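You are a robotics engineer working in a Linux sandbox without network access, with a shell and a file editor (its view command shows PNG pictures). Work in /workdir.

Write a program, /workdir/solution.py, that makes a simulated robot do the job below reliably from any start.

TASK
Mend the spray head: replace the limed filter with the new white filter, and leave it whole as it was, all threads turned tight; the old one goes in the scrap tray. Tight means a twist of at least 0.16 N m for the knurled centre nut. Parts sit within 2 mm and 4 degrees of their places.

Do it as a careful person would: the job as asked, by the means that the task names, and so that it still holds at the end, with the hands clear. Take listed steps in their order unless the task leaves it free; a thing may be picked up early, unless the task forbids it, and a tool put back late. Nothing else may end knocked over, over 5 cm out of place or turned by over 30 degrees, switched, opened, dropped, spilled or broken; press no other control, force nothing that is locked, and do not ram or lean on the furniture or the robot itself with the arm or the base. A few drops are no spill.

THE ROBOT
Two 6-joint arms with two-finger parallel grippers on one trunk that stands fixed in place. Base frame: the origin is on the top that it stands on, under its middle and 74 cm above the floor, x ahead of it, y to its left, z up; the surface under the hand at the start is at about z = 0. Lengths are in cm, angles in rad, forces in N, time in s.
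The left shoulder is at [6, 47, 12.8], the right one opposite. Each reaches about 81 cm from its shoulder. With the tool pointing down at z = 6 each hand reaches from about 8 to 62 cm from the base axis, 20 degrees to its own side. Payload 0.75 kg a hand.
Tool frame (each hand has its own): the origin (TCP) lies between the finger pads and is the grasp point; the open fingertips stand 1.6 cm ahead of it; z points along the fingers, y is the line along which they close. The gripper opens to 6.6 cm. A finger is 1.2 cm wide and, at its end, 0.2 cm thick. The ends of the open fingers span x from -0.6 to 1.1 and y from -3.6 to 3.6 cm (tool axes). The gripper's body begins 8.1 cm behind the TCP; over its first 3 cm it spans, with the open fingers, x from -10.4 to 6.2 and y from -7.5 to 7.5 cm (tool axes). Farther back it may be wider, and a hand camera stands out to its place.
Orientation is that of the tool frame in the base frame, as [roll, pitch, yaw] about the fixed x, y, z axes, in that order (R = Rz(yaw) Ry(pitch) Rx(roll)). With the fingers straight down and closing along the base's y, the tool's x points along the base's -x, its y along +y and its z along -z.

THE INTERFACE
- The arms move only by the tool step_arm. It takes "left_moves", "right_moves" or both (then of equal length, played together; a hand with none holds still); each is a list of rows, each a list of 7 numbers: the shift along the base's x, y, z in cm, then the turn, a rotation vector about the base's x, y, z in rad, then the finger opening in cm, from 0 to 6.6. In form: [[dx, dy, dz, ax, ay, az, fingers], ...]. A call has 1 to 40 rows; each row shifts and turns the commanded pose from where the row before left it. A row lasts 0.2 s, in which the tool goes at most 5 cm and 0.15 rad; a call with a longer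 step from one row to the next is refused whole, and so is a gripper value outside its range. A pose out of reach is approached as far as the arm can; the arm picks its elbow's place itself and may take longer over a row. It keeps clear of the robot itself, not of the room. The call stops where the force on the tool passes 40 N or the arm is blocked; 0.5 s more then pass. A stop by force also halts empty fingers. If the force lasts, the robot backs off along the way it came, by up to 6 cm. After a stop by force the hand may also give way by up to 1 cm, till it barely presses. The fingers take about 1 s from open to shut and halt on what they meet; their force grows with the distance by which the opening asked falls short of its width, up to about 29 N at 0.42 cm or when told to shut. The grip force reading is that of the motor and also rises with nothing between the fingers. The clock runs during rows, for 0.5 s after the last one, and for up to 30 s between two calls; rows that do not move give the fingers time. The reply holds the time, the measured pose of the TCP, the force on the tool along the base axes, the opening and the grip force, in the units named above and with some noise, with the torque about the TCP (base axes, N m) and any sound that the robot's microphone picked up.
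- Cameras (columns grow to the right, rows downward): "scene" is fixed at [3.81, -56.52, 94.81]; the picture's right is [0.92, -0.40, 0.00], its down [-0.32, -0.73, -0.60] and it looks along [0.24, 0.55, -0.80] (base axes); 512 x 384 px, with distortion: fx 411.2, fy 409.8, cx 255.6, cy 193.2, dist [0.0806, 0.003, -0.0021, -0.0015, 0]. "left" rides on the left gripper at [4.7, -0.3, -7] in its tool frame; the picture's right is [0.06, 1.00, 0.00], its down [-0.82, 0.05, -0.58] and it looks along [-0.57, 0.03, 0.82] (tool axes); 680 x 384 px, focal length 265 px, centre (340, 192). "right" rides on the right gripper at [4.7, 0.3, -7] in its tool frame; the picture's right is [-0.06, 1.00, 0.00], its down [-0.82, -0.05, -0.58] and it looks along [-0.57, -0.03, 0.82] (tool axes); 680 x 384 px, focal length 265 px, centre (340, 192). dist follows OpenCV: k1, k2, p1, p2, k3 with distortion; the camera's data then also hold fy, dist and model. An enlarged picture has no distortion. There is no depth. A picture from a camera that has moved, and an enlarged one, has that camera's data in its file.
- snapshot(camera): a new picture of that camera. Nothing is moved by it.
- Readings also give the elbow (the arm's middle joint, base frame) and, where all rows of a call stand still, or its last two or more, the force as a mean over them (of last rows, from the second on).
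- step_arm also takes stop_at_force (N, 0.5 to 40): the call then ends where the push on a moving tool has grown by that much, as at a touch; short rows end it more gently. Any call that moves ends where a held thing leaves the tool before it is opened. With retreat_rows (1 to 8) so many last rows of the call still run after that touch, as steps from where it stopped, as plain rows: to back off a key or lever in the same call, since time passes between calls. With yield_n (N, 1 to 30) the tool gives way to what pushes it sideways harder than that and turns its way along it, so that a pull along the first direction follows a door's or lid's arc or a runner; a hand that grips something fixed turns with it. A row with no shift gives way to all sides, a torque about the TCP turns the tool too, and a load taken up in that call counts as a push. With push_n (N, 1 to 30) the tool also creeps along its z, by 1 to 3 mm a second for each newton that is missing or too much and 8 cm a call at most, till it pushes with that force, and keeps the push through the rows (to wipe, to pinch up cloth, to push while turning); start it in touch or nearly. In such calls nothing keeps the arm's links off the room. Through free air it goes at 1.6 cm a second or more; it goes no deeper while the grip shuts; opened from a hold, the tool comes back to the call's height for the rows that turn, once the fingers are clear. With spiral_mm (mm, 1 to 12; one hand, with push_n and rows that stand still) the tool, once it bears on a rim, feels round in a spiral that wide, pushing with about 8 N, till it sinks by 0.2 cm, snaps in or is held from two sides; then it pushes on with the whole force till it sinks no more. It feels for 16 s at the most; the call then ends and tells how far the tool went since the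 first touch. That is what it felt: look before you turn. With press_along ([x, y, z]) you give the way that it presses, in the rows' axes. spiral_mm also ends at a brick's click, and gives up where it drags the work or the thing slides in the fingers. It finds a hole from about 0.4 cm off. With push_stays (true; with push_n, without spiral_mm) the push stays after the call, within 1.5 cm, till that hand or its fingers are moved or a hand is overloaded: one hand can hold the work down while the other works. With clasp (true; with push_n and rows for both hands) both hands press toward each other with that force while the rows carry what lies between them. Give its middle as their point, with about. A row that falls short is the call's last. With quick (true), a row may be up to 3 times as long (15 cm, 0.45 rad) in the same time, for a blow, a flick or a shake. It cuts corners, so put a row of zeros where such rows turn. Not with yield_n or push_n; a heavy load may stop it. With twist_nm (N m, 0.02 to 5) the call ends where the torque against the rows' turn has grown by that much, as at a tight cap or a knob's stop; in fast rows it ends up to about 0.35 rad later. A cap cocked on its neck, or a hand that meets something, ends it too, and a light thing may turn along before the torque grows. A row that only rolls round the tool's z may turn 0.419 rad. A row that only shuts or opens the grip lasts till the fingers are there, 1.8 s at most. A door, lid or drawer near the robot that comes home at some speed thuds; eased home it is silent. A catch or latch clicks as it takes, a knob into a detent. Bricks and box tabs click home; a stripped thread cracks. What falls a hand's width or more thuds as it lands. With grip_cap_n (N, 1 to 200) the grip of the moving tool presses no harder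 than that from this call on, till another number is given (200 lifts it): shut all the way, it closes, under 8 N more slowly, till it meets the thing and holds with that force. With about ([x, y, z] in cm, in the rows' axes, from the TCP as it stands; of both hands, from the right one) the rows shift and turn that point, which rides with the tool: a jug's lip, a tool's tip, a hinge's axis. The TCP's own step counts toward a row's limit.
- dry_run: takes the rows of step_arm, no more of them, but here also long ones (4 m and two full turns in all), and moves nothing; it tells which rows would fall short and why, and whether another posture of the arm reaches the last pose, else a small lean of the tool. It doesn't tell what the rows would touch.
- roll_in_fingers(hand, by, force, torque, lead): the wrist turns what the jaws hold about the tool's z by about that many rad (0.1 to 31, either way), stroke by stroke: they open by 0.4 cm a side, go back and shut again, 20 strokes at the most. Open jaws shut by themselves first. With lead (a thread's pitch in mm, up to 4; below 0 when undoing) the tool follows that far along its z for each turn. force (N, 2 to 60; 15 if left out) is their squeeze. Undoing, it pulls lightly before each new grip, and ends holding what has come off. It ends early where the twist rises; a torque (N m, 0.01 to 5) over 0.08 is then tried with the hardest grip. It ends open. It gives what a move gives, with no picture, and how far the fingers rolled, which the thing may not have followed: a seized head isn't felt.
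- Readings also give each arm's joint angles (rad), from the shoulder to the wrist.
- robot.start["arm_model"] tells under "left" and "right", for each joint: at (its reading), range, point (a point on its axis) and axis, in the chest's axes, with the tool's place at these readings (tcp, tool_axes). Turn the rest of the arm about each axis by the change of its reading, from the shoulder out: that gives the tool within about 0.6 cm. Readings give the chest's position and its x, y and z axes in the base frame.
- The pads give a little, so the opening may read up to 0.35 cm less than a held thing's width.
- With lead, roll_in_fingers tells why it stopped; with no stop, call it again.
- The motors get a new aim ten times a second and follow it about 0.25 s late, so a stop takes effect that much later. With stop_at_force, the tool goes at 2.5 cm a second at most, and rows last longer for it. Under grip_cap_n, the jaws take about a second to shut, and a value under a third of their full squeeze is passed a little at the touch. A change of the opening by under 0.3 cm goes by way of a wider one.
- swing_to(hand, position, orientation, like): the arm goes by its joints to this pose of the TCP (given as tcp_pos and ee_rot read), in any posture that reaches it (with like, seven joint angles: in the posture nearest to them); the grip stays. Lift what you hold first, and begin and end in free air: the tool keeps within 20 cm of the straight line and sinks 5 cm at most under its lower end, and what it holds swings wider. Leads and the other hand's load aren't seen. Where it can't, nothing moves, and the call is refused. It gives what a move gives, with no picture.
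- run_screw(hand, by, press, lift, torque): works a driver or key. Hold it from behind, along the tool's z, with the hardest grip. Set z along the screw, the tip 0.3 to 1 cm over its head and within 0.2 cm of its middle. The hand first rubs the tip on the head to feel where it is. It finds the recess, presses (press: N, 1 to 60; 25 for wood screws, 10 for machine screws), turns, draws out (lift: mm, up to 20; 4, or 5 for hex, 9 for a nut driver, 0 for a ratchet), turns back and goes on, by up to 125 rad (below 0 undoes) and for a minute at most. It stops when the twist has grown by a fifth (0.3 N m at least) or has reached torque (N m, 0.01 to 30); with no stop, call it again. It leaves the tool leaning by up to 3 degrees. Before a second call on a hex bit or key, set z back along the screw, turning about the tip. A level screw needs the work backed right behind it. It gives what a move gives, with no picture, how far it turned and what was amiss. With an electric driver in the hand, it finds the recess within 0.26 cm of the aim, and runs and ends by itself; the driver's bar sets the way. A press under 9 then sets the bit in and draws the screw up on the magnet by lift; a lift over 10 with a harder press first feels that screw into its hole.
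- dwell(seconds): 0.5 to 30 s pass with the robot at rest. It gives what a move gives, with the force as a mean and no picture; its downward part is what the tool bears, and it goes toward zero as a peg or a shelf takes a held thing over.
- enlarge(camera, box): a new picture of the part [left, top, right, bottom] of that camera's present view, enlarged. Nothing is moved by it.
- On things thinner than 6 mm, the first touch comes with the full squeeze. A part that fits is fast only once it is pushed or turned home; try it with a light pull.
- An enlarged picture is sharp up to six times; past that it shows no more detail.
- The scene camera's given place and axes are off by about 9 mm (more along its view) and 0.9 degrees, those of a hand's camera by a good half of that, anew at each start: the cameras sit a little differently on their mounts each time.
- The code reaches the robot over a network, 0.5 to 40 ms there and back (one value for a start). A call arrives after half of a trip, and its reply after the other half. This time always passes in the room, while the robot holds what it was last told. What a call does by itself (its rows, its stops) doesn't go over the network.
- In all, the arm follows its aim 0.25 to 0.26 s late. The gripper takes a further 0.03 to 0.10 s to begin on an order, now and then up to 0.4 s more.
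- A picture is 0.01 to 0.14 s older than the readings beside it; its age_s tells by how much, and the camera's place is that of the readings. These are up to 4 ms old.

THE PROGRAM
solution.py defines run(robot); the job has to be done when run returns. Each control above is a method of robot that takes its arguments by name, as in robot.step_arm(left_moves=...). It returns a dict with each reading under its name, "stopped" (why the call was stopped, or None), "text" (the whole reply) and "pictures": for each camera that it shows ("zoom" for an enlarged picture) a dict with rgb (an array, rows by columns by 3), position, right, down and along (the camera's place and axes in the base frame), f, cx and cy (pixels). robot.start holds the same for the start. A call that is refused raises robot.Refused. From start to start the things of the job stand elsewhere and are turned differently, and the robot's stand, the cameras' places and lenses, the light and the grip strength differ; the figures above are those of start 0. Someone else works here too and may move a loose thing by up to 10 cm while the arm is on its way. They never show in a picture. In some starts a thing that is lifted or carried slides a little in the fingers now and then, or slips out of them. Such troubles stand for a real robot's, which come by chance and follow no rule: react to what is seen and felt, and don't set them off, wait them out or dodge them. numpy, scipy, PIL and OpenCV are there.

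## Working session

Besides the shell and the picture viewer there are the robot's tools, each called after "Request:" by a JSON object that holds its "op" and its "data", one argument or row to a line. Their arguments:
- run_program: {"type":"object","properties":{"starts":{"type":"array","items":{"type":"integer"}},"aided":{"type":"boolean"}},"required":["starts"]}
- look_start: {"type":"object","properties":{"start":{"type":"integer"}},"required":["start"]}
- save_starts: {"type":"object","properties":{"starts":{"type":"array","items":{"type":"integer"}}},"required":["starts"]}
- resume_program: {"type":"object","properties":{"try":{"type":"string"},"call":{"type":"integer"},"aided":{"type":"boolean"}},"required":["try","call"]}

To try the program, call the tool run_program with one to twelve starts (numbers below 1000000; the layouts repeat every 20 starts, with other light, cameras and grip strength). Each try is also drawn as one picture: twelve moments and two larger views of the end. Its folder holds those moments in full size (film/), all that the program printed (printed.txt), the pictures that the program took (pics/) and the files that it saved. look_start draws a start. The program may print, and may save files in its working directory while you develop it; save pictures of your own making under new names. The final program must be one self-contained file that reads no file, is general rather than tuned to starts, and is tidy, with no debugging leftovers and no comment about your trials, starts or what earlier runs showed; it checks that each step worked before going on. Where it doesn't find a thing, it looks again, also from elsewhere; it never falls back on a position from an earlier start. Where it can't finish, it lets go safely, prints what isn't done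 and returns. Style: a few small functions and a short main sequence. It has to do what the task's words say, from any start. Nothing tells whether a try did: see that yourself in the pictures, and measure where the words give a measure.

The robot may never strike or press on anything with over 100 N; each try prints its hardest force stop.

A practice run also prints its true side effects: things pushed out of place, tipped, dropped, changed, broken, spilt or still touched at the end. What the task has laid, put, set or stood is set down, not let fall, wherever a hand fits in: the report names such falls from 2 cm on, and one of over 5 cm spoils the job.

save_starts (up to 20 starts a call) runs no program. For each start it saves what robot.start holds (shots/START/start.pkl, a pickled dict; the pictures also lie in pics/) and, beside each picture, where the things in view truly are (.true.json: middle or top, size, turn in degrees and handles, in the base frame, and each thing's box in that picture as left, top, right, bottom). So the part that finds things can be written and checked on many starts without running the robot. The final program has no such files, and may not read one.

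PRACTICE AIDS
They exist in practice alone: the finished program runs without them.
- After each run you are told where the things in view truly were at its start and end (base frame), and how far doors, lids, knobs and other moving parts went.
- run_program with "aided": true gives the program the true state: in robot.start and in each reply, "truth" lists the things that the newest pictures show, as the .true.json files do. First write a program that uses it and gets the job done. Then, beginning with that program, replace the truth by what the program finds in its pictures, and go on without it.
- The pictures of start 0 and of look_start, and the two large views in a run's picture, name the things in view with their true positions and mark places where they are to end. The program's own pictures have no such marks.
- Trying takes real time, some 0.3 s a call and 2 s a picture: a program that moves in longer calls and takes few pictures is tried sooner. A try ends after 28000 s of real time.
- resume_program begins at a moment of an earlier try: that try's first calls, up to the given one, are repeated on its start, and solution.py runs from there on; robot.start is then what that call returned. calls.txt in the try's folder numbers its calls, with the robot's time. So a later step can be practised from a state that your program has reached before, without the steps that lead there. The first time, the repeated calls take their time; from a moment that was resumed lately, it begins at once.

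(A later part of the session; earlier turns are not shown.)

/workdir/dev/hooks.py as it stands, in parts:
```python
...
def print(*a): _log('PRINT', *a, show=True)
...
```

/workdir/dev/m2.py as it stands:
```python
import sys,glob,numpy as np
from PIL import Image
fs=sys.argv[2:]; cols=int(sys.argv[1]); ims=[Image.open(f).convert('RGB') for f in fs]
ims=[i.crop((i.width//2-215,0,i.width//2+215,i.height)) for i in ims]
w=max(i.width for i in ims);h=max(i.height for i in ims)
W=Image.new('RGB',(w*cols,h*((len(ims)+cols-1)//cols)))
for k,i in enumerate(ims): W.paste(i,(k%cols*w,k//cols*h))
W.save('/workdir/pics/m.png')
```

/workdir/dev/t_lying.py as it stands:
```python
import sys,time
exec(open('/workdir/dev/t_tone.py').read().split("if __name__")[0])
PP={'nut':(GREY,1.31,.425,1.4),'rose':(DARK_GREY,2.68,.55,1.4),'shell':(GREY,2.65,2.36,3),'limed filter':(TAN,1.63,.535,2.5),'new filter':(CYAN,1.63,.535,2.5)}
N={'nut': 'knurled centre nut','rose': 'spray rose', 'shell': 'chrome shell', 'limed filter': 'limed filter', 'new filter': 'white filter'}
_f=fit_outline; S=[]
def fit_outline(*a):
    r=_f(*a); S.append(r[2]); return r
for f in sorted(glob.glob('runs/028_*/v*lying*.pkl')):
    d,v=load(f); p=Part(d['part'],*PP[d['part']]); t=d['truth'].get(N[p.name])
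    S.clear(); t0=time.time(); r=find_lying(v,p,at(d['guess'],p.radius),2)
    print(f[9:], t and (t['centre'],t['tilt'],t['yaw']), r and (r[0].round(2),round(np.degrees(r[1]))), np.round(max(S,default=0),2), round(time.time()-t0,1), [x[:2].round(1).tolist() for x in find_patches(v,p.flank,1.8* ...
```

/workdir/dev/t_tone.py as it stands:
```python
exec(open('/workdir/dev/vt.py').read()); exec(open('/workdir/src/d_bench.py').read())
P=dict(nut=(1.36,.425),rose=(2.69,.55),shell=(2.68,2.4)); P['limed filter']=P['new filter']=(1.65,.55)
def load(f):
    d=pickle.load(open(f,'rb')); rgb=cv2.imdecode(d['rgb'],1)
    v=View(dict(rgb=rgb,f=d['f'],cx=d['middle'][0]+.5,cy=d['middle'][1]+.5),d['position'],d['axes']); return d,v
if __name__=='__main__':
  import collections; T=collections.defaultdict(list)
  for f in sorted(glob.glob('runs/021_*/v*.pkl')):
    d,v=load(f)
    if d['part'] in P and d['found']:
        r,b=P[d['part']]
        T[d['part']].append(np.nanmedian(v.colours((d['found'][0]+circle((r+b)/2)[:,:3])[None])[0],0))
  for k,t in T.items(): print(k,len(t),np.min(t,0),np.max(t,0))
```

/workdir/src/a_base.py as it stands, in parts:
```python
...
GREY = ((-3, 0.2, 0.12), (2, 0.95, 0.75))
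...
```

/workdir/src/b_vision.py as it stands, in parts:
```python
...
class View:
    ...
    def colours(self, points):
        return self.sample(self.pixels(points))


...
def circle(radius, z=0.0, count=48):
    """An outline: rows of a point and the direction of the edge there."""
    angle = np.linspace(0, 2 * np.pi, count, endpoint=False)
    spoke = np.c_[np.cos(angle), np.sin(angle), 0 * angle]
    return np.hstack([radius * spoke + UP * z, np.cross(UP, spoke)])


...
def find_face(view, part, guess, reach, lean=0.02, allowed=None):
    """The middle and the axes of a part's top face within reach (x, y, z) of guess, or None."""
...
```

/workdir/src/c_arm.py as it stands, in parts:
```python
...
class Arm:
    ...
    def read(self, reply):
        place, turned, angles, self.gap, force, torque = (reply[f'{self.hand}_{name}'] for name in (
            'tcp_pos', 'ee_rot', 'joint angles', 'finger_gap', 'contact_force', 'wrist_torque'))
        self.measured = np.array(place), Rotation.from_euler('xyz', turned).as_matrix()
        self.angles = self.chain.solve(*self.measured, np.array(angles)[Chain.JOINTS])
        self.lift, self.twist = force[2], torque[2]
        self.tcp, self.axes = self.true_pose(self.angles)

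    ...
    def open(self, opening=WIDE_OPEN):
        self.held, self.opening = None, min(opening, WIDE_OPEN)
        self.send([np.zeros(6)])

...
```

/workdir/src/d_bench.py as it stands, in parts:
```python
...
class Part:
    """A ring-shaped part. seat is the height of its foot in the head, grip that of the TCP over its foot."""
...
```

```bash
cd /workdir; python3 dev/m2.py 2 runs/032_start201/v04[24]*.jpg runs/032_start206/v032*.jpg runs/032_start206/v012*.jpg; for s in 204 208 209; do grep -h "best_yaw\|plan_grip" runs/032_start$s/log.txt | grep "shell\|rose" | grep -v "1[02].[57] *\]" | sed 's/  */ /g' | cut -c1-100 | awk '!s[$3 $5 $(NF-1)]++'; echo; done;  f(){ awk -v a=$2 -v b=$3 '$1>a && $1<b' runs/032_start$1/log.txt | sed 's/array//g; s/  */ /g' | cut -c1-${4:-200}; }; f 206 262 285 | grep "patch\|move" | head -20; grep -m3 "patch\|leaflet" runs/032_start206/log.txt
```

```text
 121.1 #78 plan_grip left rose (0.0, 6.6, 2.3)
 132.9 #90 best_yaw left rose [20.5 25. 2.3] 6.36 (0.0, 4.784902698770132)
 146.8 #101 plan_grip left shell (0.0, 6.6, 2.7)
 160.8 #114 best_yaw left shell [31. 29.5 2.7] 6.3 (0.0, 3.9207333350363465)

 131.2 #81 plan_grip left rose (0.0, 6.6, 2.3)
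 146.0 #96 best_yaw left rose [26.5 20.5 2.3] 6.36 (0.0, 3.7360726351917175)
 161.5 #107 plan_grip left shell (0.0, 6.6, 2.7)
 175.8 #121 best_yaw left shell [11.5 13. 2.7] 6.3 (0.0, 5.751296726872121)

 125.4 #75 plan_grip left rose (0.0, 6.6, 2.3)
 139.5 #89 best_yaw left rose [25. 23.5 2.3] 6.36 (0.0, 2.8999999999999995)
 154.9 #100 plan_grip left shell (0.0, 6.6, 2.7)
 168.6 #113 best_yaw left shell [29.5 32.5 2.7] 6.3 (0.0, 2.739505095676819)

 262.8 #188 move right [38.54 -6.42 18.5 ] err [-0.04 -0.08 -0.23] rot [-0.4 0.4 -0.1] Fz 4.4 gap 6.57
 266.7 #190 move right [ 28.01 -47.01 27. ] err [ 0.27 -0.06 0.11] rot [-0.1 -0.4 0. ] Fz 2.3 gap 6.57
 266.7 #191 patch v036_patch [([24. , -8.57, 0. ])] None
 270.4 #192 move right [38.52 -6.41 18.5 ] err [-0.27 -0.14 -0.14] rot [-0.3 0. -0.1] Fz -5.4 gap 6.57
 271.8 #194 move right [38.54 -6.42 18.5 ] err [-0. 0.15 0.08] rot [-0.3 0.1 -0.1] Fz -4.6 gap 6.57
 273.0 #195 move right [38.81 -6.42 11. ] 2.5 err [ 0.08 -0.08 -0.18] rot [-0.4 0.6 0.1] Fz 0.9 gap 4.87
 274.7 #197 move right [38.84 -6.43 5.43] 2.5 err [ 0.1 -0.01 0.24] rot [ 0.5 -0.2 -0. ] Fz 2.4 gap 4.87
 275.9 #199 move right [38.87 -6.42 4.4 ] 2.5 err [-0.03 0.1 -0.11] rot [-0.2 -0.1 0. ] Fz 2.6 gap 4.87
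 276.9 #200 move right [38.87 -6.42 3.74] 0.4 err [ 0.02 -0.06 0.03] rot [-0.2 -0.1 0.1] Fz 2.8 gap 4.87
 277.8 #201 move right [38.87 -6.42 3.22] 0.4 err [ 0.07 -0.08 -0. ] rot [-0.1 0.2 0.1] Fz 2.4 gap 4.87
 278.8 #202 move right [38.87 -6.42 2.66] 0.4 err [0.09 0.03 0.04] rot [0.1 0.1 0.1] Fz 2.1 gap 4.87
 279.5 #203 move right [38.87 -6.42 2.65] 2.5 err [-0.07 0.06 -0.13] rot [-0.1 -0.2 -0.4] Fz -0.3 gap 4.87
 282.1 #205 move right [38.77 -6.44 4.36] 0.7 err [-0.04 -0.05 -0.4 ] rot [-0.4 0.3 -0.1] Fz -4.9 gap 3.22
 283.8 #206 move right [38.77 -6.44 18.5 ] 2.5 err [-0.15 -0.21 0.54] rot [ 0.7 -0.6 -0.1] Fz -4.2 gap 3.22
   4.2 #8     patch v001_patch [array([29.44, 20.43,  0.  ])] None
  22.4 #19    find_leaflet (array([47.5, 26.5,  0. ]), array([1.  , 0.08, 0.  ]))
  22.4 #19    patch v012_patch [array([23.96, -8.54,  0.  ])] None
```

View /workdir/pics/m.png

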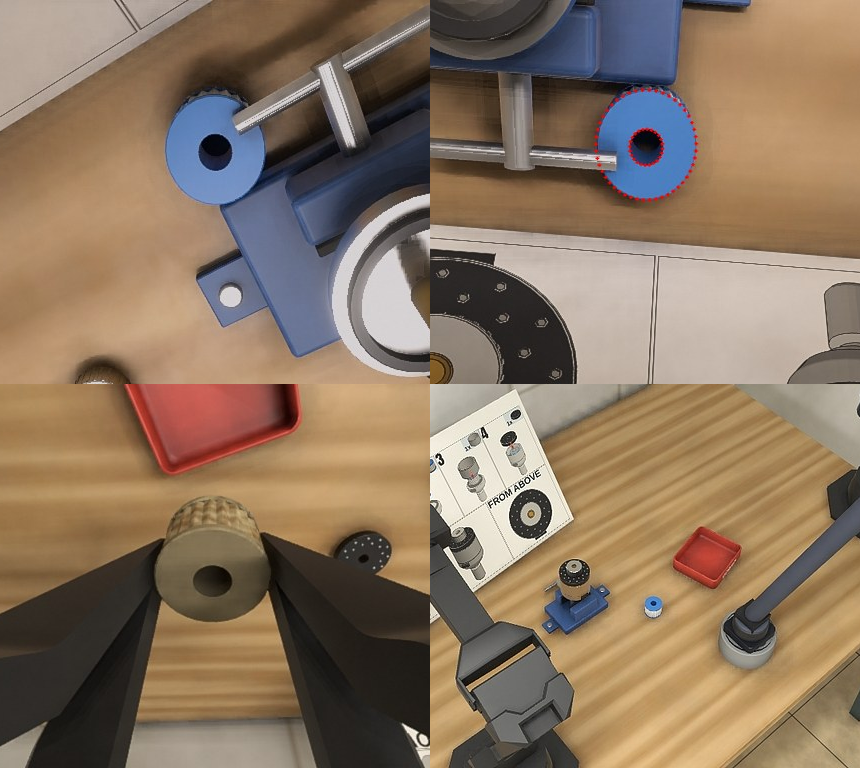

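```bash
cd /workdir; head -24 runs/032_start206/log.txt | grep "face\|patch\|calib" | sed 's/  */ /g' | cut -c1-200; for s in 204 209; do grep -h "best_yaw\|plan_grip\|> fit\|> pick" runs/032_start$s/log.txt | grep "shell\|rose" | awk '$1>200' | sed 's/  */ /g' | cut -c1-100 | head -8; echo; done; python3 dev/m2.py 2 runs/032_start206/v00[12]*.jpg; python3 - <<'E'
exec(open('/workdir/dev/t_tone.py').read().split("if __name__")[0])
for n in ('042','044'):
    d,v=load(glob.glob(f'runs/032_start201/v{n}*.pkl')[0])
    print(v.colours((np.array([25.83,3.66,2.55])+circle(1.08,count=6)[:,:3])[None])[0].round(2).tolist(), v.colours(np.array([[[23.,3,1.5],[22,2.5,1.5],[28,6,0]]])).round(2).tolist())
E
```

```text
 4.2 #8 patch v001_patch [array([29.44, 20.43, 0. ])] None
 4.2 #9 face v002_spray_head None share 0.46 lean None off guess None err None tilt None cpu 0.9
 8.0 #11 face v003_spray_head [25.63 19.03 13.77] share 0.56 lean [2.9 0.6] off guess [-3.81 -1.41 0.57] err None tilt None cpu 1.1
 8.0 #11 > calibrate left spray head 13.200000000000001
 10.1 #13 face v004_spray_head [25.56 18.96 13.67] share 0.78 lean [2.3 0.3] off guess [-0.07 -0.07 -0.1 ] err None tilt None cpu 0.9
 10.1 #13 face v005_screw [25.37 12.57 0.8 ] share 0.92 lean [-0.5 0.8] off guess [-0.19 -0.19 0. ] err None tilt None cpu 0.6
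 10.1 #13 face v006_screw [25.39 25.06 0.8 ] share 1.0 lean [-0.5 -0.3] off guess [-0.17 -0.09 0. ] err None tilt None cpu 0.5
 14.3 #15 face v007_spray_head [25.65 19.02 13.53] share 0.83 lean [1.8 2. ] off guess [ 0.09 0.06 -0.15] err None tilt None cpu 1.1
 19.1 #17 face v008_spray_head [25.62 18.98 13.55] share 0.86 lean [ 1.8 -0.8] off guess [-0.02 -0.04 0.02] err None tilt None cpu 1.2
 22.4 #19 face v009_spray_head [25.67 19.02 13.48] share 0.82 lean [2.3 0.8] off guess [ 0.05 0.04 -0.06] err None tilt None cpu 1.1
 22.4 #19 face v010_screw [25.51 12.62 0.8 ] share 0.85 lean [-0.6 0.8] off guess [-0.16 -0.21 0. ] err None tilt None cpu 0.9
 22.4 #19 face v011_screw [25.47 25.11 0.8 ] share 0.9 lean [-0.6 -0.7] off guess [-0.21 -0.1 0. ] err None tilt None cpu 0.7
 22.4 #19 calibrate left [25.86 19.08 0. ] n 8 offsets [ 0.59 -0.13 0.18 -1.29 -0.35 0.71] rise -0.27 lens [ 4.74 -0.69 -7.11]
 237.9 #188 > fit shell
 237.9 #188 > pick left shell
 237.9 #188 best_yaw left shell [31.12 29.53 2.7 ] 6.6 (0.0, 3.804577274770968)
 237.9 #188 plan_grip left shell (0.0, 6.6, 2.7)
 241.5 #191 best_yaw left shell [31.16 29.64 2.73] 6.6 (0.0, 3.9073893731911093)
 241.5 #191 plan_grip left shell (0.0, 6.6, 2.7)
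 275.1 #226 > fit rose
 275.1 #226 > pick left rose

 301.3 #225 > fit shell
 301.3 #225 > pick left shell
 301.3 #225 best_yaw left shell [29.63 32.51 2.7 ] 6.6 (0.0, 2.7093205676720875)
 301.3 #225 plan_grip left shell (0.0, 6.6, 2.7)
 305.2 #228 best_yaw left shell [29.62 32.47 2.84] 6.6 (0.0, 2.8402176983226277)
 305.2 #228 plan_grip left shell (0.0, 6.6, 2.7)
 345.8 #262 > fit rose
 345.8 #262 > pick left rose

[[0.05000000074505806, 1.1100000143051147, 1.0099999904632568], [0.09000000357627869, 1.0700000524520874, 0.9700000286102295], [0.1599999964237213, 0.9800000190734863, 0.8600000143051147], [0.17000000178813934, 0.9700000286102295, 0.8500000238418579], [0.12999999523162842, 1.0099999904632568, 0.8899999856948853], [0.1899999976158142, 0.7099999785423279, 0.5799999833106995]] [[[-0.05000000074505806, 0.800000011920929, 0.5899999737739563], [-0.10999999940395355, 0.75, 0.550000011920929], [-0.05999999865889549, -0.009999999776482582, -0.029999999329447746]]]
[[-0.009999999776482582, 1.3899999856948853, 1.3799999952316284], [-0.009999999776482582, 1.3899999856948853, 1.3799999952316284], [-0.0, 1.3700000047683716, 1.3600000143051147], [0.019999999552965164, 1.350000023841858, 1.3200000524520874], [-0.019999999552965164, 1.3600000143051147, 1.340000033378601], [0.029999999329447746, 0.8199999928474426, 0.6700000166893005]] [[[-0.1899999976158142, 1.0099999904632568, 0.75], [nan, nan, nan], [-0.09000000357627869, -0.05000000074505806, -0.029999999329447746]]]
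```

View /workdir/pics/m.png

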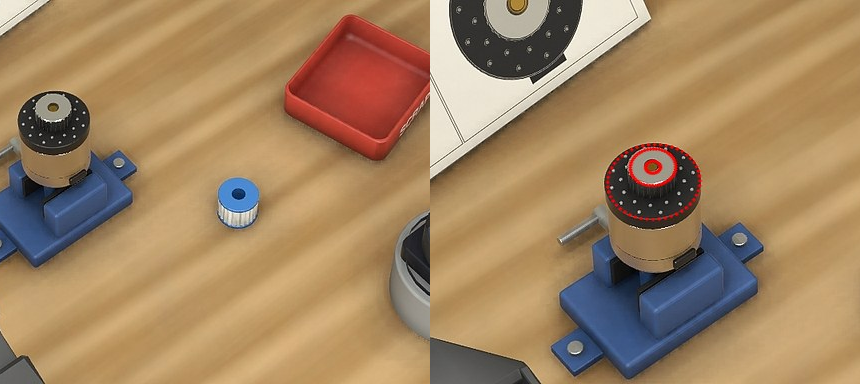

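```bash
cd /workdir; cat > dev/t_scene.py <<'E'
exec(open('/workdir/dev/t_lying.py').read().split("for f in sorted")[0])
import re
crown=Part('spray head', GREY, 1.31, 0.425, 1.4, 11.8); crown.outline=np.vstack([circle(1.31),circle(.425,count=24),circle(2.68,-1.4)])
out=[]
for f in sorted(glob.glob('runs/02[5-9]_*/v00[23]_spray_head.pkl')+glob.glob('runs/03*/v00[23]_spray_head.pkl')):
    d,v=load(f); row=[]
    for reach,lean in ((d['reach'],d['lean']),((d['reach'][0],d['reach'][0],3),0.05)):
        S.clear(); r=find_face(v,crown,d['guess'],reach,lean); row.append(max(S,default=0))
    out.append((d['reach'][0],*row))
    if row[0]<0.62: print(f[5:24],d['reach'],np.round(row,2),r and r[0].round(1))
out=np.array(out)
for k in (7,5): print(k,np.percentile(out[out[:,0]==k,1:],[0,5,25,50],axis=0).T.round(2))
E
python3 dev/t_scene.py; for s in 204 208 209 202 205; do echo $s; grep " spin " runs/032_start$s/log.txt | sed 's/\[ */[/g; s/ *\]/]/g' | python3 -c "
import sys,re
print(' '.join('%s/%d'%(re.search(r'tcp \[\S+ +\S+ +(\S+)\]',l)[1][:5],float(re.search(r'Fz (\S+)',l)[1])) for l in sys.stdin))"; done
```

```text
025_start13/v002_sp (7, 7, 0) [0.51 0.61] [28.5  8.9 15.2]
025_start14/v002_sp (7, 7, 0) [0.53 0.57] [20.7 18.8 14.4]
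025_start15/v002_sp (7, 7, 0) [0.5  0.61] [14.7 13.6 16. ]
025_start16/v002_sp (7, 7, 0) [0.57 0.66] [30.3 16.1 14.4]
025_start17/v002_sp (7, 7, 0) [0.6  0.69] [29.9 13.  14.3]
025_start17/v003_sp (5, 5, 1.2) [0.59 0.64] [32.1 14.5 13.2]
025_start18/v002_sp (7, 7, 0) [0.57 0.61] [26.8 10.9 12.4]
025_start19/v002_sp (7, 7, 0) [0.55 0.67] [28.9 19.9 14.7]
025_start19/v003_sp (5, 5, 1.2) [0.61 0.59] [31.3 19.3 14.1]
025_start2/v002_spr (7, 7, 0) [0.58 0.65] [20.3  1.5 13.8]
026_start10/v002_sp (7, 7, 0) [0.6  0.62] [19.4 14.1 14.1]
026_start15/v002_sp (7, 7, 0) [0.49 0.62] [14.7 13.6 16. ]
026_start17/v002_sp (7, 7, 0) [0.61 0.68] [29.9 13.  14.3]
026_start19/v002_sp (7, 7, 0) [0.55 0.67] [28.8 19.9 14.7]
026_start2/v002_spr (7, 7, 0) [0.58 0.64] [20.3  1.5 13.8]
026_start41/v002_sp (7, 7, 0) [0.59 0.62] [21.2  0.7 13. ]
026_start44/v002_sp (7, 7, 0) [0.53 0.61] [30.  14.3 14.9]
026_start46/v002_sp (7, 7, 0) [0.61 0.59] [25.3 17.  14. ]
027_start10/v002_sp (7, 7, 0) [0.6  0.61] [19.3 14.2 14.4]
027_start60/v002_sp (7, 7, 0) [0.58 0.62] [30.3 21.1 13.2]
027_start63/v002_sp (7, 7, 0) [0.61 0.63] [20.   4.  12.7]
027_start63/v003_sp (5, 5, 1.2) [0.6  0.57] [21.1  4.2 13.9]
027_start68/v002_sp (7, 7, 0) [0.5 0.6] [30.5  3.7 14.6]
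027_start72/v002_sp (7, 7, 0) [0.62 0.65] [21.   9.5 12.6]
027_start73/v002_sp (7, 7, 0) [0.48 0.66] [32.1  9.3 14.1]
027_start74/v002_sp (7, 7, 0) [0.55 0.62] [21.4 18.3 14.7]
028_start60/v002_sp (7, 7, 0) [0.56 0.62] [30.3 21.2 13.3]
028_start74/v002_sp (7, 7, 0) [0.54 0.63] [21.4 18.3 14.8]
029_start12/v002_sp (7, 7, 0) [0.57 0.66] [19.4  9.7 14.3]
030_start109/v003_s (5, 5, 1.2) [0.6 0.6] [21.3  9.  13.4]
030_start115/v002_s (7, 7, 0) [0.56 0.56] [14.3 14.5 13.3]
030_start115/v003_s (5, 5, 1.2) [0.61 0.64] [14.7 14.  13.5]
031_start123/v002_s (7, 7, 0) [0.59 0.63] [20.6  5.2 14.1]
031_start124/v002_s (7, 7, 0) [0.6  0.61] [31.9 13.3 11.9]
031_start131/v002_s (7, 7, 0) [0.61 0.63] [19.  10.2 14.7]
031_start135/v003_s (5, 5, 1.2) [0.59 0.61] [14.3 14.2 14.3]
031_start139/v002_s (7, 7, 0) [0.5  0.69] [30.8 18.6 15. ]
032_start202/v002_s (7, 7, 0) [0.52 0.6 ] [20.2  2.5 14.1]
032_start203/v002_s (7, 7, 0) [0.57 0.62] [19.4  3.3 12.2]
032_start204/v002_s (7, 7, 0) [0.6  0.59] [33.4 15.6 11.6]
032_start205/v002_s (7, 7, 0) [0.6  0.61] [17.5  1.9 13.9]
032_start205/v003_s (5, 5, 1.2) [0.62 0.65] [20.6  5.2 14.4]
032_start206/v002_s (7, 7, 0) [0.46 0.59] [28.6 20.4 16.3]
032_start206/v003_s (5, 5, 1.2) [0.56 0.55] None
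032_start207/v002_s (7, 7, 0) [0.54 0.59] [14.2 13.6 13.6]
032_start208/v002_s (7, 7, 0) [0.54 0.56] [31.6  5.1 13.3]
032_start209/v002_s (7, 7, 0) [0.57 0.59] [20.   8.6 13.2]
032_start209/v003_s (5, 5, 1.2) [0.57 0.57] [21.3  8.8 13.1]
7 [[0.46 0.5  0.55 0.59]
 [0.56 0.58 0.61 0.63]]
5 [[0.56 0.59 0.64 0.67]
 [0.55 0.59 0.64 0.68]]
204
13.58/1 13.83/4 13.82/-1 13.82/0 13.88/1 14.02/0 14./1 14.32/-2 14.46/-2 14.22/3 14.02/0 14.44/0 14.67/-1 14.29/6 18.43/-2 13.87/10 13.24/-1 14.36/-4 15.04/-2 13.88/1 13.53/-2 14.23/-11 14.93/-2 13.76/0 13.51/-1 13.87/-6 14.24/-2 13.84/6 13.84/2 13.84/0 13.84/0
208
13.55/2 14.05/0 14.16/0 13.93/0 13.82/-3 13.95/9 13.6/-1 14.41/-1 14.73/0 14.18/10 13.78/1 14.47/0 14.53/0 14.63/0 18.45/-2 14.25/8 13.45/-1 14.19/-5 14.39/-3 14.18/0 13.77/-3 13.8/-1 13.7/-1 13.98/3 13.35/-2 14.17/-7 14.53/-3 13.81/7 13.81/3 13.8/0 13.8/1 13.79/-1
209
13.59/1 14.07/0 14.08/-1 14.08/0 14.09/0 13.99/4 13.8/2 14.14/0 14.15/0 14.33/0 14.34/-1 14.45/-3 14.5/-1 14.54/2 18.3/-3 13.79/7 13.36/-1 14.32/0 13.72/-3 14.15/-1 14.22/-2 14.08/0 13.69/-2 13.99/0 13.56/-1 13.9/-5 14./-3 13.62/3 13.61/6 13.61/0 13.61/0 13.62/0 13.62/0
202
13.74/1 13.79/5 13.68/0 13.75/10 13.62/2 14./1 14.08/1 14.24/0 14.32/0 14.31/2 14.22/1 14.35/0 14.45/0 14.59/1 18.53/0 14.02/3 13.58/0 14.27/-6 14.69/-2 13.91/1 13.72/-1 14.01/-2 14.45/-1 14.02/-9 14.38/-1 13.94/-6 14.25/-1 13.63/2 13.63/-3 13.64/0
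205
13.59/0 14.03/0 14.22/-1 13.97/6 13.65/1 14.04/1 14.08/-1 14.25/1 14.2/0 14.42/2 14.24/0 14.47/0 14.53/0 14.54/4 18.61/0 14.12/8 13.85/1 14.24/0 14.23/0 14.22/0 14.34/0 14.18/4 14.03/1 13.96/-2 14.08/0 13.8/5 13.67/0 13.72/0 13.72/0 13.72/0 13.71/0 13.72/0
```

```bash
cd /workdir; f(){ awk -v a=$2 -v b=$3 '$1>a && $1<b' runs/032_start$1/log.txt | sed 's/array//g; s/  */ /g' | cut -c1-${4:-200}; }; grep -n "> slide_on\|PRINT" runs/032_start207/log.txt | cut -c1-100; f 207 478 520 170 | grep -v best_yaw | head -40
```

```text
317: 301.0 #223 PRINT Trouble: the new filter is not where it was.
371: 342.5 #260 PRINT Trouble: the fingers met something on their way to the new filter.
420: 380.0 #296   > slide_on left 7.8
471: 417.8 #335   > slide_on left 7.8
521: 456.3 #373   > slide_on left 10.4
572: 493.7 #412   > slide_on left 12.540000000000001
651: 594.3 #475 PRINT Trouble: the nut slid past the start of the thread, so it is being turned over
723: 674.3 #530   > slide_on left 12.540000000000001
785: 753.5 #578 PRINT Trouble: the nut slid past the start of the thread, so it is being turned over
859: 833.8 #635   > slide_on left 12.540000000000001
933: 932.3 #704 PRINT The spray head is mended.
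 478.9 #398 move left [20.74 26.74 11. ] 2.5 err [ 0.35 -0.2 0.37] rot [-0.8 -0.5 0.7] Fz 2.6 gap 4.19
 478.9 #399 face v075_nut [20.4 26.61 1.6 ] share 0.88 lean [1.4 2.6] off guess [-0.07 -0.13 -0.06] err None tilt None cpu 0.7
 480.8 #400 move left [20.45 26.61 4.6 ] 2.5 err [0.28 0.13 0.09] rot [-0.3 -0.4 0.8] Fz 1.8 gap 4.19
 481.5 #401 move left [20.45 26.61 4.6 ] 2.5 err [-0.06 -0.04 -0.09] rot [-0. -0.2 0.1] Fz -0.4 gap 4.19
 481.5 #402 face v076_nut [20.31 26.56 1.44] share 0.9 lean [0.5 1.3] off guess [-0.09 -0.05 -0.16] err None tilt None cpu 0.9
 483.1 #403 move left [20.36 26.56 3.44] 2.5 err [-0.06 0.03 -0.01] rot [-0.3 -0.4 0. ] Fz 3.4 gap 4.19
 484.1 #404 move left [20.36 26.56 2.88] 0.4 err [-0.04 0.02 -0.14] rot [ 0.2 -0. -0. ] Fz 1.3 gap 4.19
 485.0 #405 move left [20.36 26.56 2.19] 0.4 err [ 0.04 0.02 -0. ] rot [-0.1 0.2 -0.1] Fz 3.0 gap 4.19
 485.7 #406 move left [20.36 26.56 1.99] 0.4 err [0.06 0.09 0.06] rot [ 0.2 -0.1 0.5] Fz 2.8 gap 4.19
 485.7 #406 lower left [20.36 26.56 1.99] -> False tcp [20.43 26.65 2.06] tilt [0.1 0.2] Fz 2.8 Tz 0.0 gap 4.19 q6 0.94
 486.4 #407 move left [20.36 26.56 1.99] 2.5 err [-0.03 -0.04 -0.09] rot [ 0.3 -0.1 0.3] Fz 2.3 gap 4.19
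 487.6 #408 grip left nut -> None tcp [20.36 26.49 1.87] tilt [0.2 0.1] Fz 3.5 Tz 0.01 gap 2.52 q6 0.93
 487.6 #408 way_out nut [0. 0. 0.]
 489.1 #409 move left [20.36 26.49 3.87] 0.7 err [-0.1 0.05 -0.3 ] rot [ 0.2 0.6 -0.2] Fz -5.0 gap 2.52
 490.8 #410 move left [20.36 26.49 18.5 ] 2.5 err [-0.26 -0.17 -0.33] rot [-0.1 0.7 -1. ] Fz -3.3 gap 2.52
 492.4 #411 move left [15.7 13.37 18.5 ] err [-0.29 0.41 0.08] rot [ 0.6 -0.3 -1.2] Fz -3.7 gap 2.52
 493.7 #412 spin left -7 -> (-1.5778656748276463, False) tcp [15.28 13.61 18.6 ] tilt [-1.9 3.2] Fz -2.8 Tz 0.02 gap 2.52 q6 2.82
 493.7 #412 > slide_on left 12.540000000000001
 493.7 #413 face v077_nut [-0.13 0.01 0.67] share 0.94 lean [1.8 0.5] off guess [-0.4 0.01 -0.08] err None tilt None cpu 0.7
 493.7 #413 upright left 1.5669756789960025 nut tilt [0. 0.] foot in tool [ 0.03 -0.07 1.86] bias [-0.08 0.16 -0.21] foot [15.35 13.58 16.74] Fz -2.8
 495.1 #414 move left [15.63 13.4 16.36] 2.5 err [-0. 0.05 0.68] rot [2. 1.2 0.7] Fz 2.5 gap 2.52
 495.8 #415 move left [15.63 13.4 16.36] 2.5 err [-0.19 1.24 -0.43] rot [ 3.9 1.2 -0.4] Fz 1.0 gap 2.52
 496.6 #416 move left [15.63 13.4 16.36] 2.5 err [-0.23 0.62 0.57] rot [ 2.2 0.4 -0.7] Fz -2.5 gap 2.52
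 497.3 #417 move left [15.63 13.4 16.36] 2.5 err [-0.08 0.67 0.59] rot [1.9 1. 0.5] Fz 1.7 gap 2.52
 498.0 #418 move left [15.63 13.4 16.36] 2.5 err [-0.14 0.97 -0.13] rot [3.4 1.2 0.5] Fz 1.9 gap 2.52
 498.9 #419 move left [15.63 13.4 16.36] 2.5 err [-0.39 1.22 -0.43] rot [ 4.1 1.2 -0.2] Fz 0.4 gap 2.52
 499.6 #420 move left [15.63 13.4 15.46] 2.5 err [-0.38 1.2 0.12] rot [ 3.4 0.9 -0.4] Fz 1.4 gap 2.52
 500.3 #421 move left [15.63 13.4 15.46] 2.5 err [-0.3 1.22 0.01] rot [ 3.5 0.9 -0.1] Fz 1.5 gap 2.52
 501.1 #422 move left [15.63 13.4 15.46] 2.5 err [-0.27 1.24 -0.04] rot [ 3.6 0.9 -0.1] Fz 1.9 gap 2.52
 501.8 #423 move left [15.63 13.4 15.46] 2.5 err [-0.18 1.24 -0.11] rot [3.5 1. 0.1] Fz 0.5 gap 2.52
 502.5 #424 move left [15.63 13.4 15.46] 2.5 err [-0.18 1.09 0.09] rot [3.2 1. 0.4] Fz -2.9 gap 2.52
 503.2 #425 move left [15.63 13.4 15.46] 2.5 err [-0.25 1.06 -0. ] rot [3.1 1. 0.3] Fz 0.3 gap 2.52
 504.6 #426 move left [15.63 13.4 14.9 ] 0.4 err [-0.45 1.11 0.01] rot [ 3.1 0.9 -0.2] Fz 2.3 gap 2.52
 505.5 #427 move left [15.63 13.4 14.36] 0.4 err [-0.4 1.09 0.46] rot [ 3. 0.9 -0.4] Fz 13.2 gap 2.52
 505.5 #427 lower left [15.63 13.4 13.8 ] -> True tcp [15.23 14.49 14.82] tilt [-0.9 3. ] Fz 13.2 Tz 0.01 gap 2.52 q6 2.82
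 505.5 #428 face v078_nut [-0.17 0.01 0.65] share 0.97 lean [4.3 0.6] off guess [-0.44 0.01 -0.1 ] err None tilt None cpu 0.6
 505.5 #428 upright left 1.5669756789960025 nut tilt [0. 4.3] foot in tool [ 0.07 -0.07 1.83] bias [-0.08 0.16 -0.21] foot [15.3 14.55 12.99] Fz 13.2
 516.6 #429 STOPPED stopped in row 2 (left hand): it sank and bears again, or is held from two sides; the commanded pose is now the measured one
 516.6 #429 feel_in left -> None tcp [15.39 15.04 13.45] tilt [-0.9 2.5] Fz 7.3 Tz -0.02 gap 2.52 q6 2.82
 516.6 #430 face v079_nut [-0.25 0.01 0.51] share 0.97 lean [4.1 0. ] off guess [-0.52 0.01 -0.24] err None tilt None cpu 0.3
```

```bash
cd /workdir; f(){ awk -v a=$2 -v b=$3 '$1>a && $1<b' runs/032_start$1/log.txt | sed 's/array//g; s/  */ /g' | cut -c1-${4:-200}; }; f 203 465 515 170 | grep -v best_yaw | tail -42
```

```text
 465.9 #380 move left [21.02 4.17 14.53] 0.4 err [ 0.15 -0.11 0.31] rot [-0.7 -0.4 0.2] Fz 8.7 gap 2.52
 465.9 #380 lower left [21.02 4.17 13.79] -> True tcp [21.16 4.06 14.84] tilt [ 0.4 -0.6] Fz 8.7 Tz 0.02 gap 2.52 q6 2.84
 465.9 #381 face v067_nut [0.02 0.03 0.71] share 0.87 lean [1.4 0.7] off guess [-0.25 0.03 -0.04] err None tilt None cpu 0.5
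 465.9 #381 upright left 1.606901421538239 nut tilt [0. 0.] foot in tool [ 0.22 -0.06 1.85] bias [-0.1 0.2 -0.27] foot [21.23 3.84 12.99] Fz 8.7
 473.1 #382 STOPPED stopped in row 2 (left hand): it sank and bears again, or is held from two sides; the commanded pose is now the measured one
 473.1 #382 feel_in left -> None tcp [21. 4.21 14.31] tilt [ 0.9 -2.1] Fz 3.0 Tz -0.06 gap 2.52 q6 2.83
 473.1 #383 face v068_nut [0.05 0.02 0.68] share 0.96 lean [-0.6 1.2] off guess [-0.22 0.02 -0.07] err None tilt None cpu 0.3
 473.1 #383 upright left 1.606901421538239 nut tilt [0. 0.] foot in tool [ 0.25 -0.07 1.81] bias [-0.1 0.2 -0.27] foot [21.08 3.96 12.5 ] Fz 3.0
 478.1 #384 spin left 7 -> (5.665874707893844, False) tcp [20.9 4.11 14.27] tilt [ 1.3 -1.4] Fz 6.9 Tz 0.05 gap 2.52 q6 -2.83
 479.9 #385 open left 3.8 -> None tcp [20.89 4.11 14.27] tilt [ 1.3 -1.4] Fz 1.3 Tz 0.01 gap 3.8 q6 -2.84
 483.3 #386 spin left -7 -> (-5.660324582203986, False) tcp [21.02 4.15 13.64] tilt [ 0.5 -1.2] Fz 1.6 Tz 0.05 gap 3.8 q6 2.82
 484.0 #387 move left [21.09 3.96 14.38] 2.5 err [-0.02 0.07 -0.2 ] rot [-1.3 -0.6 0.8] Fz -2.6 gap 3.8
 484.8 #388 move left [21.09 3.96 14.38] 2.5 err [-0.34 -0.15 0.19] rot [-0.4 0.8 -0. ] Fz -2.8 gap 3.8
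 485.5 #389 move left [21.09 3.96 14.38] 2.5 err [-0.09 -0.05 -0.57] rot [-0.4 0.5 -0.1] Fz 1.8 gap 3.8
 486.4 #390 move left [21.09 3.96 14.38] 2.5 err [ 0.06 0.11 -0.45] rot [ 0.3 0.1 -0.1] Fz -1.8 gap 3.8
 487.1 #391 move left [21.09 3.96 14.38] 2.5 err [ 0.04 -0.02 0.13] rot [ 0. -0.2 -0.2] Fz -4.2 gap 3.8
 488.1 #392 grip left nut -> None tcp [21.03 3.89 14.66] tilt [ 0.2 -0.1] Fz -2.2 Tz 0.05 gap 2.51 q6 2.82
 490.5 #393 STOPPED stopped in row 10 (left hand): the held thing left the tool; the commanded pose is now the measured one
 490.5 #393 ! spin the nut is not in the fingers
 490.5 #393 ! do_up the nut is not in the fingers
 490.5 #393 PRINT Trouble: the nut is not in the fingers.
 490.5 #393 > let_go
 491.5 #394 open left 0.5 -> None tcp [21.08 4.05 15.55] tilt [-0. 1.2] Fz 2.0 Tz -0.01 gap 0.59 q6 -0.37
 493.0 #395 move left [21.08 4.05 17.55] 0.7 err [0.06 0. 0.09] rot [0. 0. 0.3] Fz -2.8 gap 0.59
 494.6 #397 open right 7.1 -> None tcp [ 27.56 -46.92 27.41] tilt [ 0.7 -0. ] Fz 0.3 Tz 0.01 gap 6.57 q6 0.01
 495.3 #398 > locate nut
 498.3 #399 move left [21.09 3.96 18.5 ] err [-0.05 0.17 -0.79] rot [ 1.1 0.7 -0.8] Fz -2.5 gap 6.59
 498.3 #400 face v069_nut [20.93 3.96 14.08] share 0.88 lean [1.4 0.5] off guess [-0.16 0.01 -0.32] err None tilt None cpu 0.7
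 498.3 #400 > do_up nut
 499.8 #401 move left [21.09 3.96 18.5 ] err [ 0.09 -0.04 -0.06] rot [0.1 0. 0.3] Fz -2.2 gap 6.59
 500.8 #402 move left [21.09 3.96 15.94] 2.5 err [-0.14 0.1 0.38] rot [-0.2 -0.1 0.1] Fz 1.8 gap 4.21
 501.5 #403 move left [21.09 3.96 15.94] 2.5 err [ 0.18 -0. -0.02] rot [-0.2 -0.1 0.1] Fz -3.4 gap 4.21
 502.3 #404 move left [21.09 3.96 15.94] 2.5 err [ 0.17 -0.01 -0.05] rot [-0.2 -0.1 0.1] Fz 1.6 gap 4.21
 503.1 #405 move left [21.09 3.96 15.94] 2.5 err [-0.09 0.12 -0.11] rot [ 0.5 0. -0. ] Fz -1.4 gap 4.21
 504.3 #406 move left [21.09 3.96 15.28] 0.4 err [ 0.06 0.11 -0.18] rot [ 0.2 -0. 0.1] Fz 2.2 gap 4.21
 505.2 #407 move left [21.09 3.96 14.64] 0.4 err [0.09 0.01 0.03] rot [ 0.2 -0. -0. ] Fz 3.3 gap 4.21
 505.2 #407 lower left [21.09 3.96 14.64] -> False tcp [21.18 3.97 14.67] tilt [0. 0.2] Fz 3.3 Tz 0.0 gap 4.21 q6 1.23
 506.6 #408 spin left -7 -> (-1.6124404608137244, False) tcp [21.1 3.95 14.44] tilt [-0.2 0. ] Fz 3.3 Tz 0.04 gap 4.21 q6 2.84
 507.7 #409 grip left nut -> None tcp [21.01 3.91 14.39] tilt [-0.3 -0.1] Fz 7.2 Tz -0.02 gap 2.55 q6 2.85
 511.1 #410 spin left 7 -> (5.6740814481849515, False) tcp [21.03 3.94 14.28] tilt [-0.2 -0. ] Fz 0.4 Tz 0.02 gap 2.55 q6 -2.83
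 512.0 #411 open left 3.8 -> None tcp [21.09 3.96 14.26] tilt [-0.1 -0. ] Fz 0.6 Tz 0.0 gap 3.77 q6 -2.84
```

```bash
cd /workdir; cat > dev/t_spin.py <<'E'
import pickle,numpy as np,sys
np.set_printoptions(precision=0,suppress=True,linewidth=200,floatmode='fixed')
def show(f,lo,hi):
    J=pickle.load(open(f,'rb'))
    for i,(h,b,c,a,l,held,n,tcp,sag) in list(enumerate(J))[lo:hi]:
        print(i,h[0],n,held and held[:3],'went',1e3*(a-b),'cmd-a',1e3*(c-a),'sag',1e3*sag,'z %.2f F %.0f q6 %.2f'%(tcp[2],l,a[5]))
if __name__=='__main__': show(sys.argv[1],int(sys.argv[2]),int(sys.argv[3]))
E
python3 - <<'E'
import pickle,numpy as np
for s in (207,203):
    J=pickle.load(open(f'/workdir/runs/032_start{s}/J.pk','rb'))
    print([i for i,j in enumerate(J) if j[5]=='nut' and j[7][2]>18 and j[3][5]>2.7], len(J))
E
grep -o "'range'.\{0,200\}" -m1 dev/*.txt 2>/dev/null | head -1; python3 -c "
import pickle; s=pickle.load(open('/workdir/shots/7/start.pkl','rb')); print(s['arm_model']['left']['range'])"
```

```text
[50, 335, 352, 438, 445, 529] 591
[57, 303] 381
[[-3.05433, 3.05433], [-1.81514, 1.22173], [0.0, 0.0], [0.03491, 3.10669], [-3.05433, 3.05433], [-1.8326, 2.19911], [-3.05433, 3.05433]]
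```

```bash
cd /workdir; python3 dev/t_spin.py runs/032_start207/J.pk 328 346; echo; python3 dev/t_spin.py runs/032_start203/J.pk 302 330; python3 - <<'E'
import pickle,numpy as np
J=pickle.load(open(f'/workdir/runs/032_start207/J.pk','rb'))
for i in (333,334,335,340): print(J[i][3].round(2))
E
```

```text
328 l 2 None went [ -7.  16.   7.   8. -25. -14.] cmd-a [  9.  19. -13.  47.  15. -56.] sag [ 10.  20. -20.  40.  19. -43.] z 2.19 F 3 q6 0.91
329 l 1 None went [  3.   3.   3. -10.  -5.  21.] cmd-a [ 14.  21. -12.  47.  11. -57.] sag [ 11.  20. -20.  43.  19. -47.] z 2.06 F 3 q6 0.94
330 l 1 None went [ 7.  6. -0. -1. -5.  4.] cmd-a [  8.  16. -12.  54.  11. -73.] sag [ 11.  20. -20.  45.  17. -52.] z 1.91 F 2 q6 0.94
331 l 1 None went [-0.  0.  1.  0. -5. -6.] cmd-a [  8.  16. -13.  53.  17. -67.] sag [ 11.  19. -20.  45.  16. -52.] z 1.87 F 4 q6 0.93
332 l 5 nut went [ -4. -45. -26.  10.  79. -15.] cmd-a [ 12. -11. -28.  44.  23. -53.] sag [ 11.  19. -20.  45.  16. -52.] z 3.57 F -5 q6 0.92
333 l 6 nut went [   7. -226. -327.    4.  550.   -6.] cmd-a [ 10.  -9. -33.  32.  27. -33.] sag [ 11.  15. -20.  45.  18. -52.] z 18.17 F -3 q6 0.91
334 l 5 nut went [ 333.  312. -329.  -15.   22.  331.] cmd-a [  3.  21. -37.  39.  16. -39.] sag [  9.  14. -23.  45.  20. -52.] z 18.58 F -4 q6 1.25
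335 l 4 nut went [  -9.   39.  -45.   24.   59. 1578.] cmd-a [ 12. -18.   8.  15. -44. -12.] sag [  6.  17. -25.  43.  17. -48.] z 18.60 F -3 q6 2.82
336 l 1 nut went [ -4.   1.  50.  -7. -76.   7.] cmd-a [ 17. -38.  27.   6. -52. -17.] sag [  6.  17. -25.  43.  17. -48.] z 17.04 F 2 q6 2.83
337 l 1 nut went [  1. -10.  51.  -9.  -9. -18.] cmd-a [ 23. -47.  22.   5. -43. -26.] sag [  6.  17. -25.  28.  17. -37.] z 15.93 F 1 q6 2.81
338 l 1 nut went [  9. -10. -24.  -4.   0.   5.] cmd-a [ 19. -47.   3.   9. -44. -18.] sag [  6.   3.  -9.  19.  17. -31.] z 16.92 F -2 q6 2.82
339 l 1 nut went [-11.  -2.   1.  12.  -2.   7.] cmd-a [ 15. -46.  22.  12. -42. -16.] sag [ 10.  -5.  -1.  19.  17. -27.] z 16.94 F 2 q6 2.82
340 l 1 nut went [ 2. 12. 11. -4.  3.  4.] cmd-a [ 22. -18.  28.   8. -45. -20.] sag [ 13.  -5.  -1.  16.  17. -24.] z 16.23 F 2 q6 2.83
341 l 1 nut went [ 7. -0. 11. -4.  0. -4.] cmd-a [ 21. -47.  23.   8. -45. -24.] sag [ 13. -11.   7.  13.  17. -24.] z 15.93 F 0 q6 2.82
342 l 1 nut went [  1.  -5.  18.  -1. -26.  -3.] cmd-a [ 20. -45.  24.   9. -49. -21.] sag [ 15. -11.  11.  12.  17. -24.] z 15.57 F 1 q6 2.82
343 l 1 nut went [-3.  2.  1.  0. -1.  2.] cmd-a [ 13. -16.  23.   9. -48. -19.] sag [ 15. -13.  13.  12.  17. -24.] z 15.46 F 2 q6 2.82
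344 l 1 nut went [-1.  1.  0. -1.  0. -0.] cmd-a [ 14. -17.  23.  10. -48. -16.] sag [ 15. -13.  13.  12.  17. -24.] z 15.41 F 2 q6 2.82
345 l 1 nut went [-4.  0.  2.  2. -4.  0.] cmd-a [ 17. -41.  21.  12. -45. -13.] sag [ 15. -13.  13.  12.  17. -24.] z 15.35 F 0 q6 2.82

302 l 5 nut went [ 123.  414. -546.    2.  124.  117.] cmd-a [-0. 11. -2.  3. -1.  1.] sag [  2.  15.  12.   0. -16.  -0.] z 18.27 F -4 q6 1.23
303 l 4 nut went [   4.   22.  -32.  -16.   31. 1615.] cmd-a [ -4. -12.  32.  19. -33.   7.] sag [ -0.  13.  10.   0. -12.  -0.] z 18.21 F -3 q6 2.84
304 l 1 nut went [ -5.   0.  69.  13. -60.   4.] cmd-a [ -8. -49.  50.  22. -48. -15.] sag [ -0.  13.  10.   0. -12.  -0.] z 16.14 F 1 q6 2.85
305 l 1 nut went [ -2. -25.  36.   1. -33. -10.] cmd-a [ -9. -51.  49.  24. -49. -17.] sag [ -2.  13.  10.   9. -12.  -0.] z 16.22 F 2 q6 2.84
306 l 1 nut went [ -0.  -2.  29.   4. -32.  -8.] cmd-a [ -9. -48.  44.  23. -46. -12.] sag [ -2.   3.  23.   9. -25.  -6.] z 15.46 F 1 q6 2.83
307 l 1 nut went [  1.   9.  -4. -12.   3.   7.] cmd-a [ -9.  -6.  21.  18. -30.  -7.] sag [ -2.   3.  28.   9. -32.  -7.] z 15.19 F -2 q6 2.84
308 l 1 nut went [-0.  2. -4.  3.  5.  4.] cmd-a [-11. -42.  25.  25. -35. -11.] sag [ -2.  -1.  28.  13. -32.  -8.] z 15.22 F -2 q6 2.84
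309 l 1 nut went [-0. -2.  2.  3. -1. -1.] cmd-a [-11. -47.  35.  29. -39. -16.] sag [ -2.  -1.  28.  13. -32.  -8.] z 15.24 F -1 q6 2.84
310 l 1 nut went [-1. -8.  0.  8. -4. -8.] cmd-a [-10. -45.  35.  24. -40. -13.] sag [ -2.  -1.  28.  13. -32.  -8.] z 15.58 F -1 q6 2.83
311 l 1 nut went [  0.   3.  -2. -10.   2.   4.] cmd-a [-10.  -8.  37.  22. -42.  -8.] sag [ -2.  -3.  28.  17. -32.  -9.] z 15.49 F -1 q6 2.84
312 l 2 nut went [ -2.   8.   2.   2. -11.   2.] cmd-a [ -8. -16.  52.  25. -50.  -9.] sag [ -2.  -3.  28.  19. -32.  -9.] z 15.08 F 3 q6 2.84
313 l 2 nut went [  0. -10.  23.   2. -25.   0.] cmd-a [  2. -32.  55.  27. -45. -14.] sag [ -2.  -3.  28.  19. -38.  -9.] z 14.84 F 9 q6 2.84
314 l 2 nut went [  3. -23.  53.  -1. -58.  -6.] cmd-a [ 0.  0. -0. -0.  0.  0.] sag [ -2.  -3.  28.  19. -38.  -9.] z 14.31 F 3 q6 2.83
315 l 14 nut went [    8.    10.   -13.   -11.    14. -5666.] cmd-a [ -7. -10.  13.  11. -14. -17.] sag [ -2.  -3.  28.  19. -38.  -9.] z 14.27 F 7 q6 -2.83
316 l 1 None went [ 0. -0.  0.  0. -0. -4.] cmd-a [ -8. -10.  13.  11. -14. -13.] sag [ -2.  -3.  28.  19. -38.  -9.] z 14.27 F 1 q6 -2.84
317 l 14 None went [  -9.    9.    8.   13.  -10. 5660.] cmd-a [  1. -18.   5.  -2.  -4.  13.] sag [ -2.  -3.  28.  19. -38.  -9.] z 13.64 F 2 q6 2.82
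318 l 1 None went [  1.  -0. -18.  -2.  16.  15.] cmd-a [  0.  12. -14.  -0.   7.  -2.] sag [ -2.  -3.  28.  19. -38.  -9.] z 14.18 F -3 q6 2.84
319 l 1 None went [  1.  18. -40.  17.  46. -16.] cmd-a [ -0.  14. -10.   5.   4. -11.] sag [ -2.  -3.  28.  19. -38.  -9.] z 14.57 F -3 q6 2.82
320 l 1 None went [ -4.   3.  21.  -5. -26.  -5.] cmd-a [-2. 11.  5. -5. -3. -5.] sag [ -2.   4.  16.  13. -22.  -9.] z 13.81 F 2 q6 2.82
321 l 1 None went [  0.   1.  -6. -10.  13.   2.] cmd-a [ 2.  9. -8. -5.  6. -1.] sag [ -2.   4.   8.   6. -13.  -9.] z 13.93 F -2 q6 2.82
322 l 1 None went [  2.  -3. -15.  -3.  13.   1.] cmd-a [  2. -31.  -4.  -2.   2.   2.] sag [-2.  4.  5.  2. -7. -9.] z 14.51 F -4 q6 2.82
323 l 1 None went [ 2. -2. -2.  1.  1. -0.] cmd-a [ -0. -29.  -2.  -3.   1.   2.] sag [-2.  4.  4.  2. -5. -9.] z 14.66 F -2 q6 2.82
324 l 14 None went [    1.     9.   -44.    -6.    60. -3213.] cmd-a [-0. -0.  0. -0. -0. -0.] sag [-2.  4.  4.  2. -5. -9.] z 15.56 F 1 q6 -0.39
325 l 1 None went [-1.  0.  0.  1.  0. 27.] cmd-a [  1.  -0.  -0.  -1.  -0. -27.] sag [-2.  4.  4.  2. -5. -9.] z 15.55 F 2 q6 -0.37
326 l 5 None went [ -1.  -5. -63.   0.  67.   3.] cmd-a [  2. -31.   2.  -1.  -5. -30.] sag [-2.  4.  4.  2. -5. -9.] z 17.64 F -3 q6 -0.36
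327 r 1 None went [-1.  5.  4.  0.  3. -1.] cmd-a [ 1. -5. -4. -0. -2.  1.] sag [-11.  -6.  -7.   0.   1.  -7.] z 27.41 F 0 q6 0.01
328 l 12 None went [  -4.   -3.   -0.   11.    3. 1577.] cmd-a [ -3. -41. -11.  -1.  -3.   8.] sag [-2.  5.  6.  2. -6. -9.] z 17.71 F -2 q6 1.21
329 l 1 None went [  0.  -7. -14.  -4.  -0.  20.] cmd-a [  2. -45.  -7.  -1. -11.   4.] sag [-2.  5.  6.  1. -6. -3.] z 18.44 F -2 q6 1.23
[ 0.99 -0.35  2.08 -0.03  1.4   0.91]
[ 1.32 -0.04  1.75 -0.05  1.42  1.25]
[ 1.31 -0.    1.71 -0.03  1.48  2.82]
[ 1.31 -0.01  1.8  -0.04  1.39  2.83]
```

```bash
cd /workdir; cp solution.py dev/last_dev.py; cat > solution.py <<'E'
def run(robot):
    r=robot.step_arm(left_moves=[[-2,0,-1,0,0,0.1,6.6]]*2); print(r['text']); print(sorted(r))
    r=robot.dry_run(left_moves=[[0,0,0,0,0,0,6.6]]); print({k:v for k,v in r.items()})
    r=robot.dry_run(left_moves=[[60,0,0,0,0,0,6.6]]); print({k:v for k,v in r.items()})
    r=robot.dry_run(left_moves=[[0,0,0,0,0,3.5,6.6]]); print({k:v for k,v in r.items()})
E
grep -c "feel_in" runs/032_start207/log.txt runs/032_start203/log.txt;  grep "STOPPED\|> let_go" runs/032_start207/log.txt | awk '$1<495' | cut -c1-140;  grep "STOPPED\|> let_go" runs/032_start203/log.txt | awk '$1<465' | cut -c1-140
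```

```text
runs/032_start207/log.txt:1
runs/032_start203/log.txt:2
 301.0 #223 > let_go
 342.5 #260 > let_go
 333.3 #256 > let_go
 388.2 #302       STOPPED stopped in row 2 (left hand): it sank and bears again, or is held from two sides; the commanded pose is now the me
```

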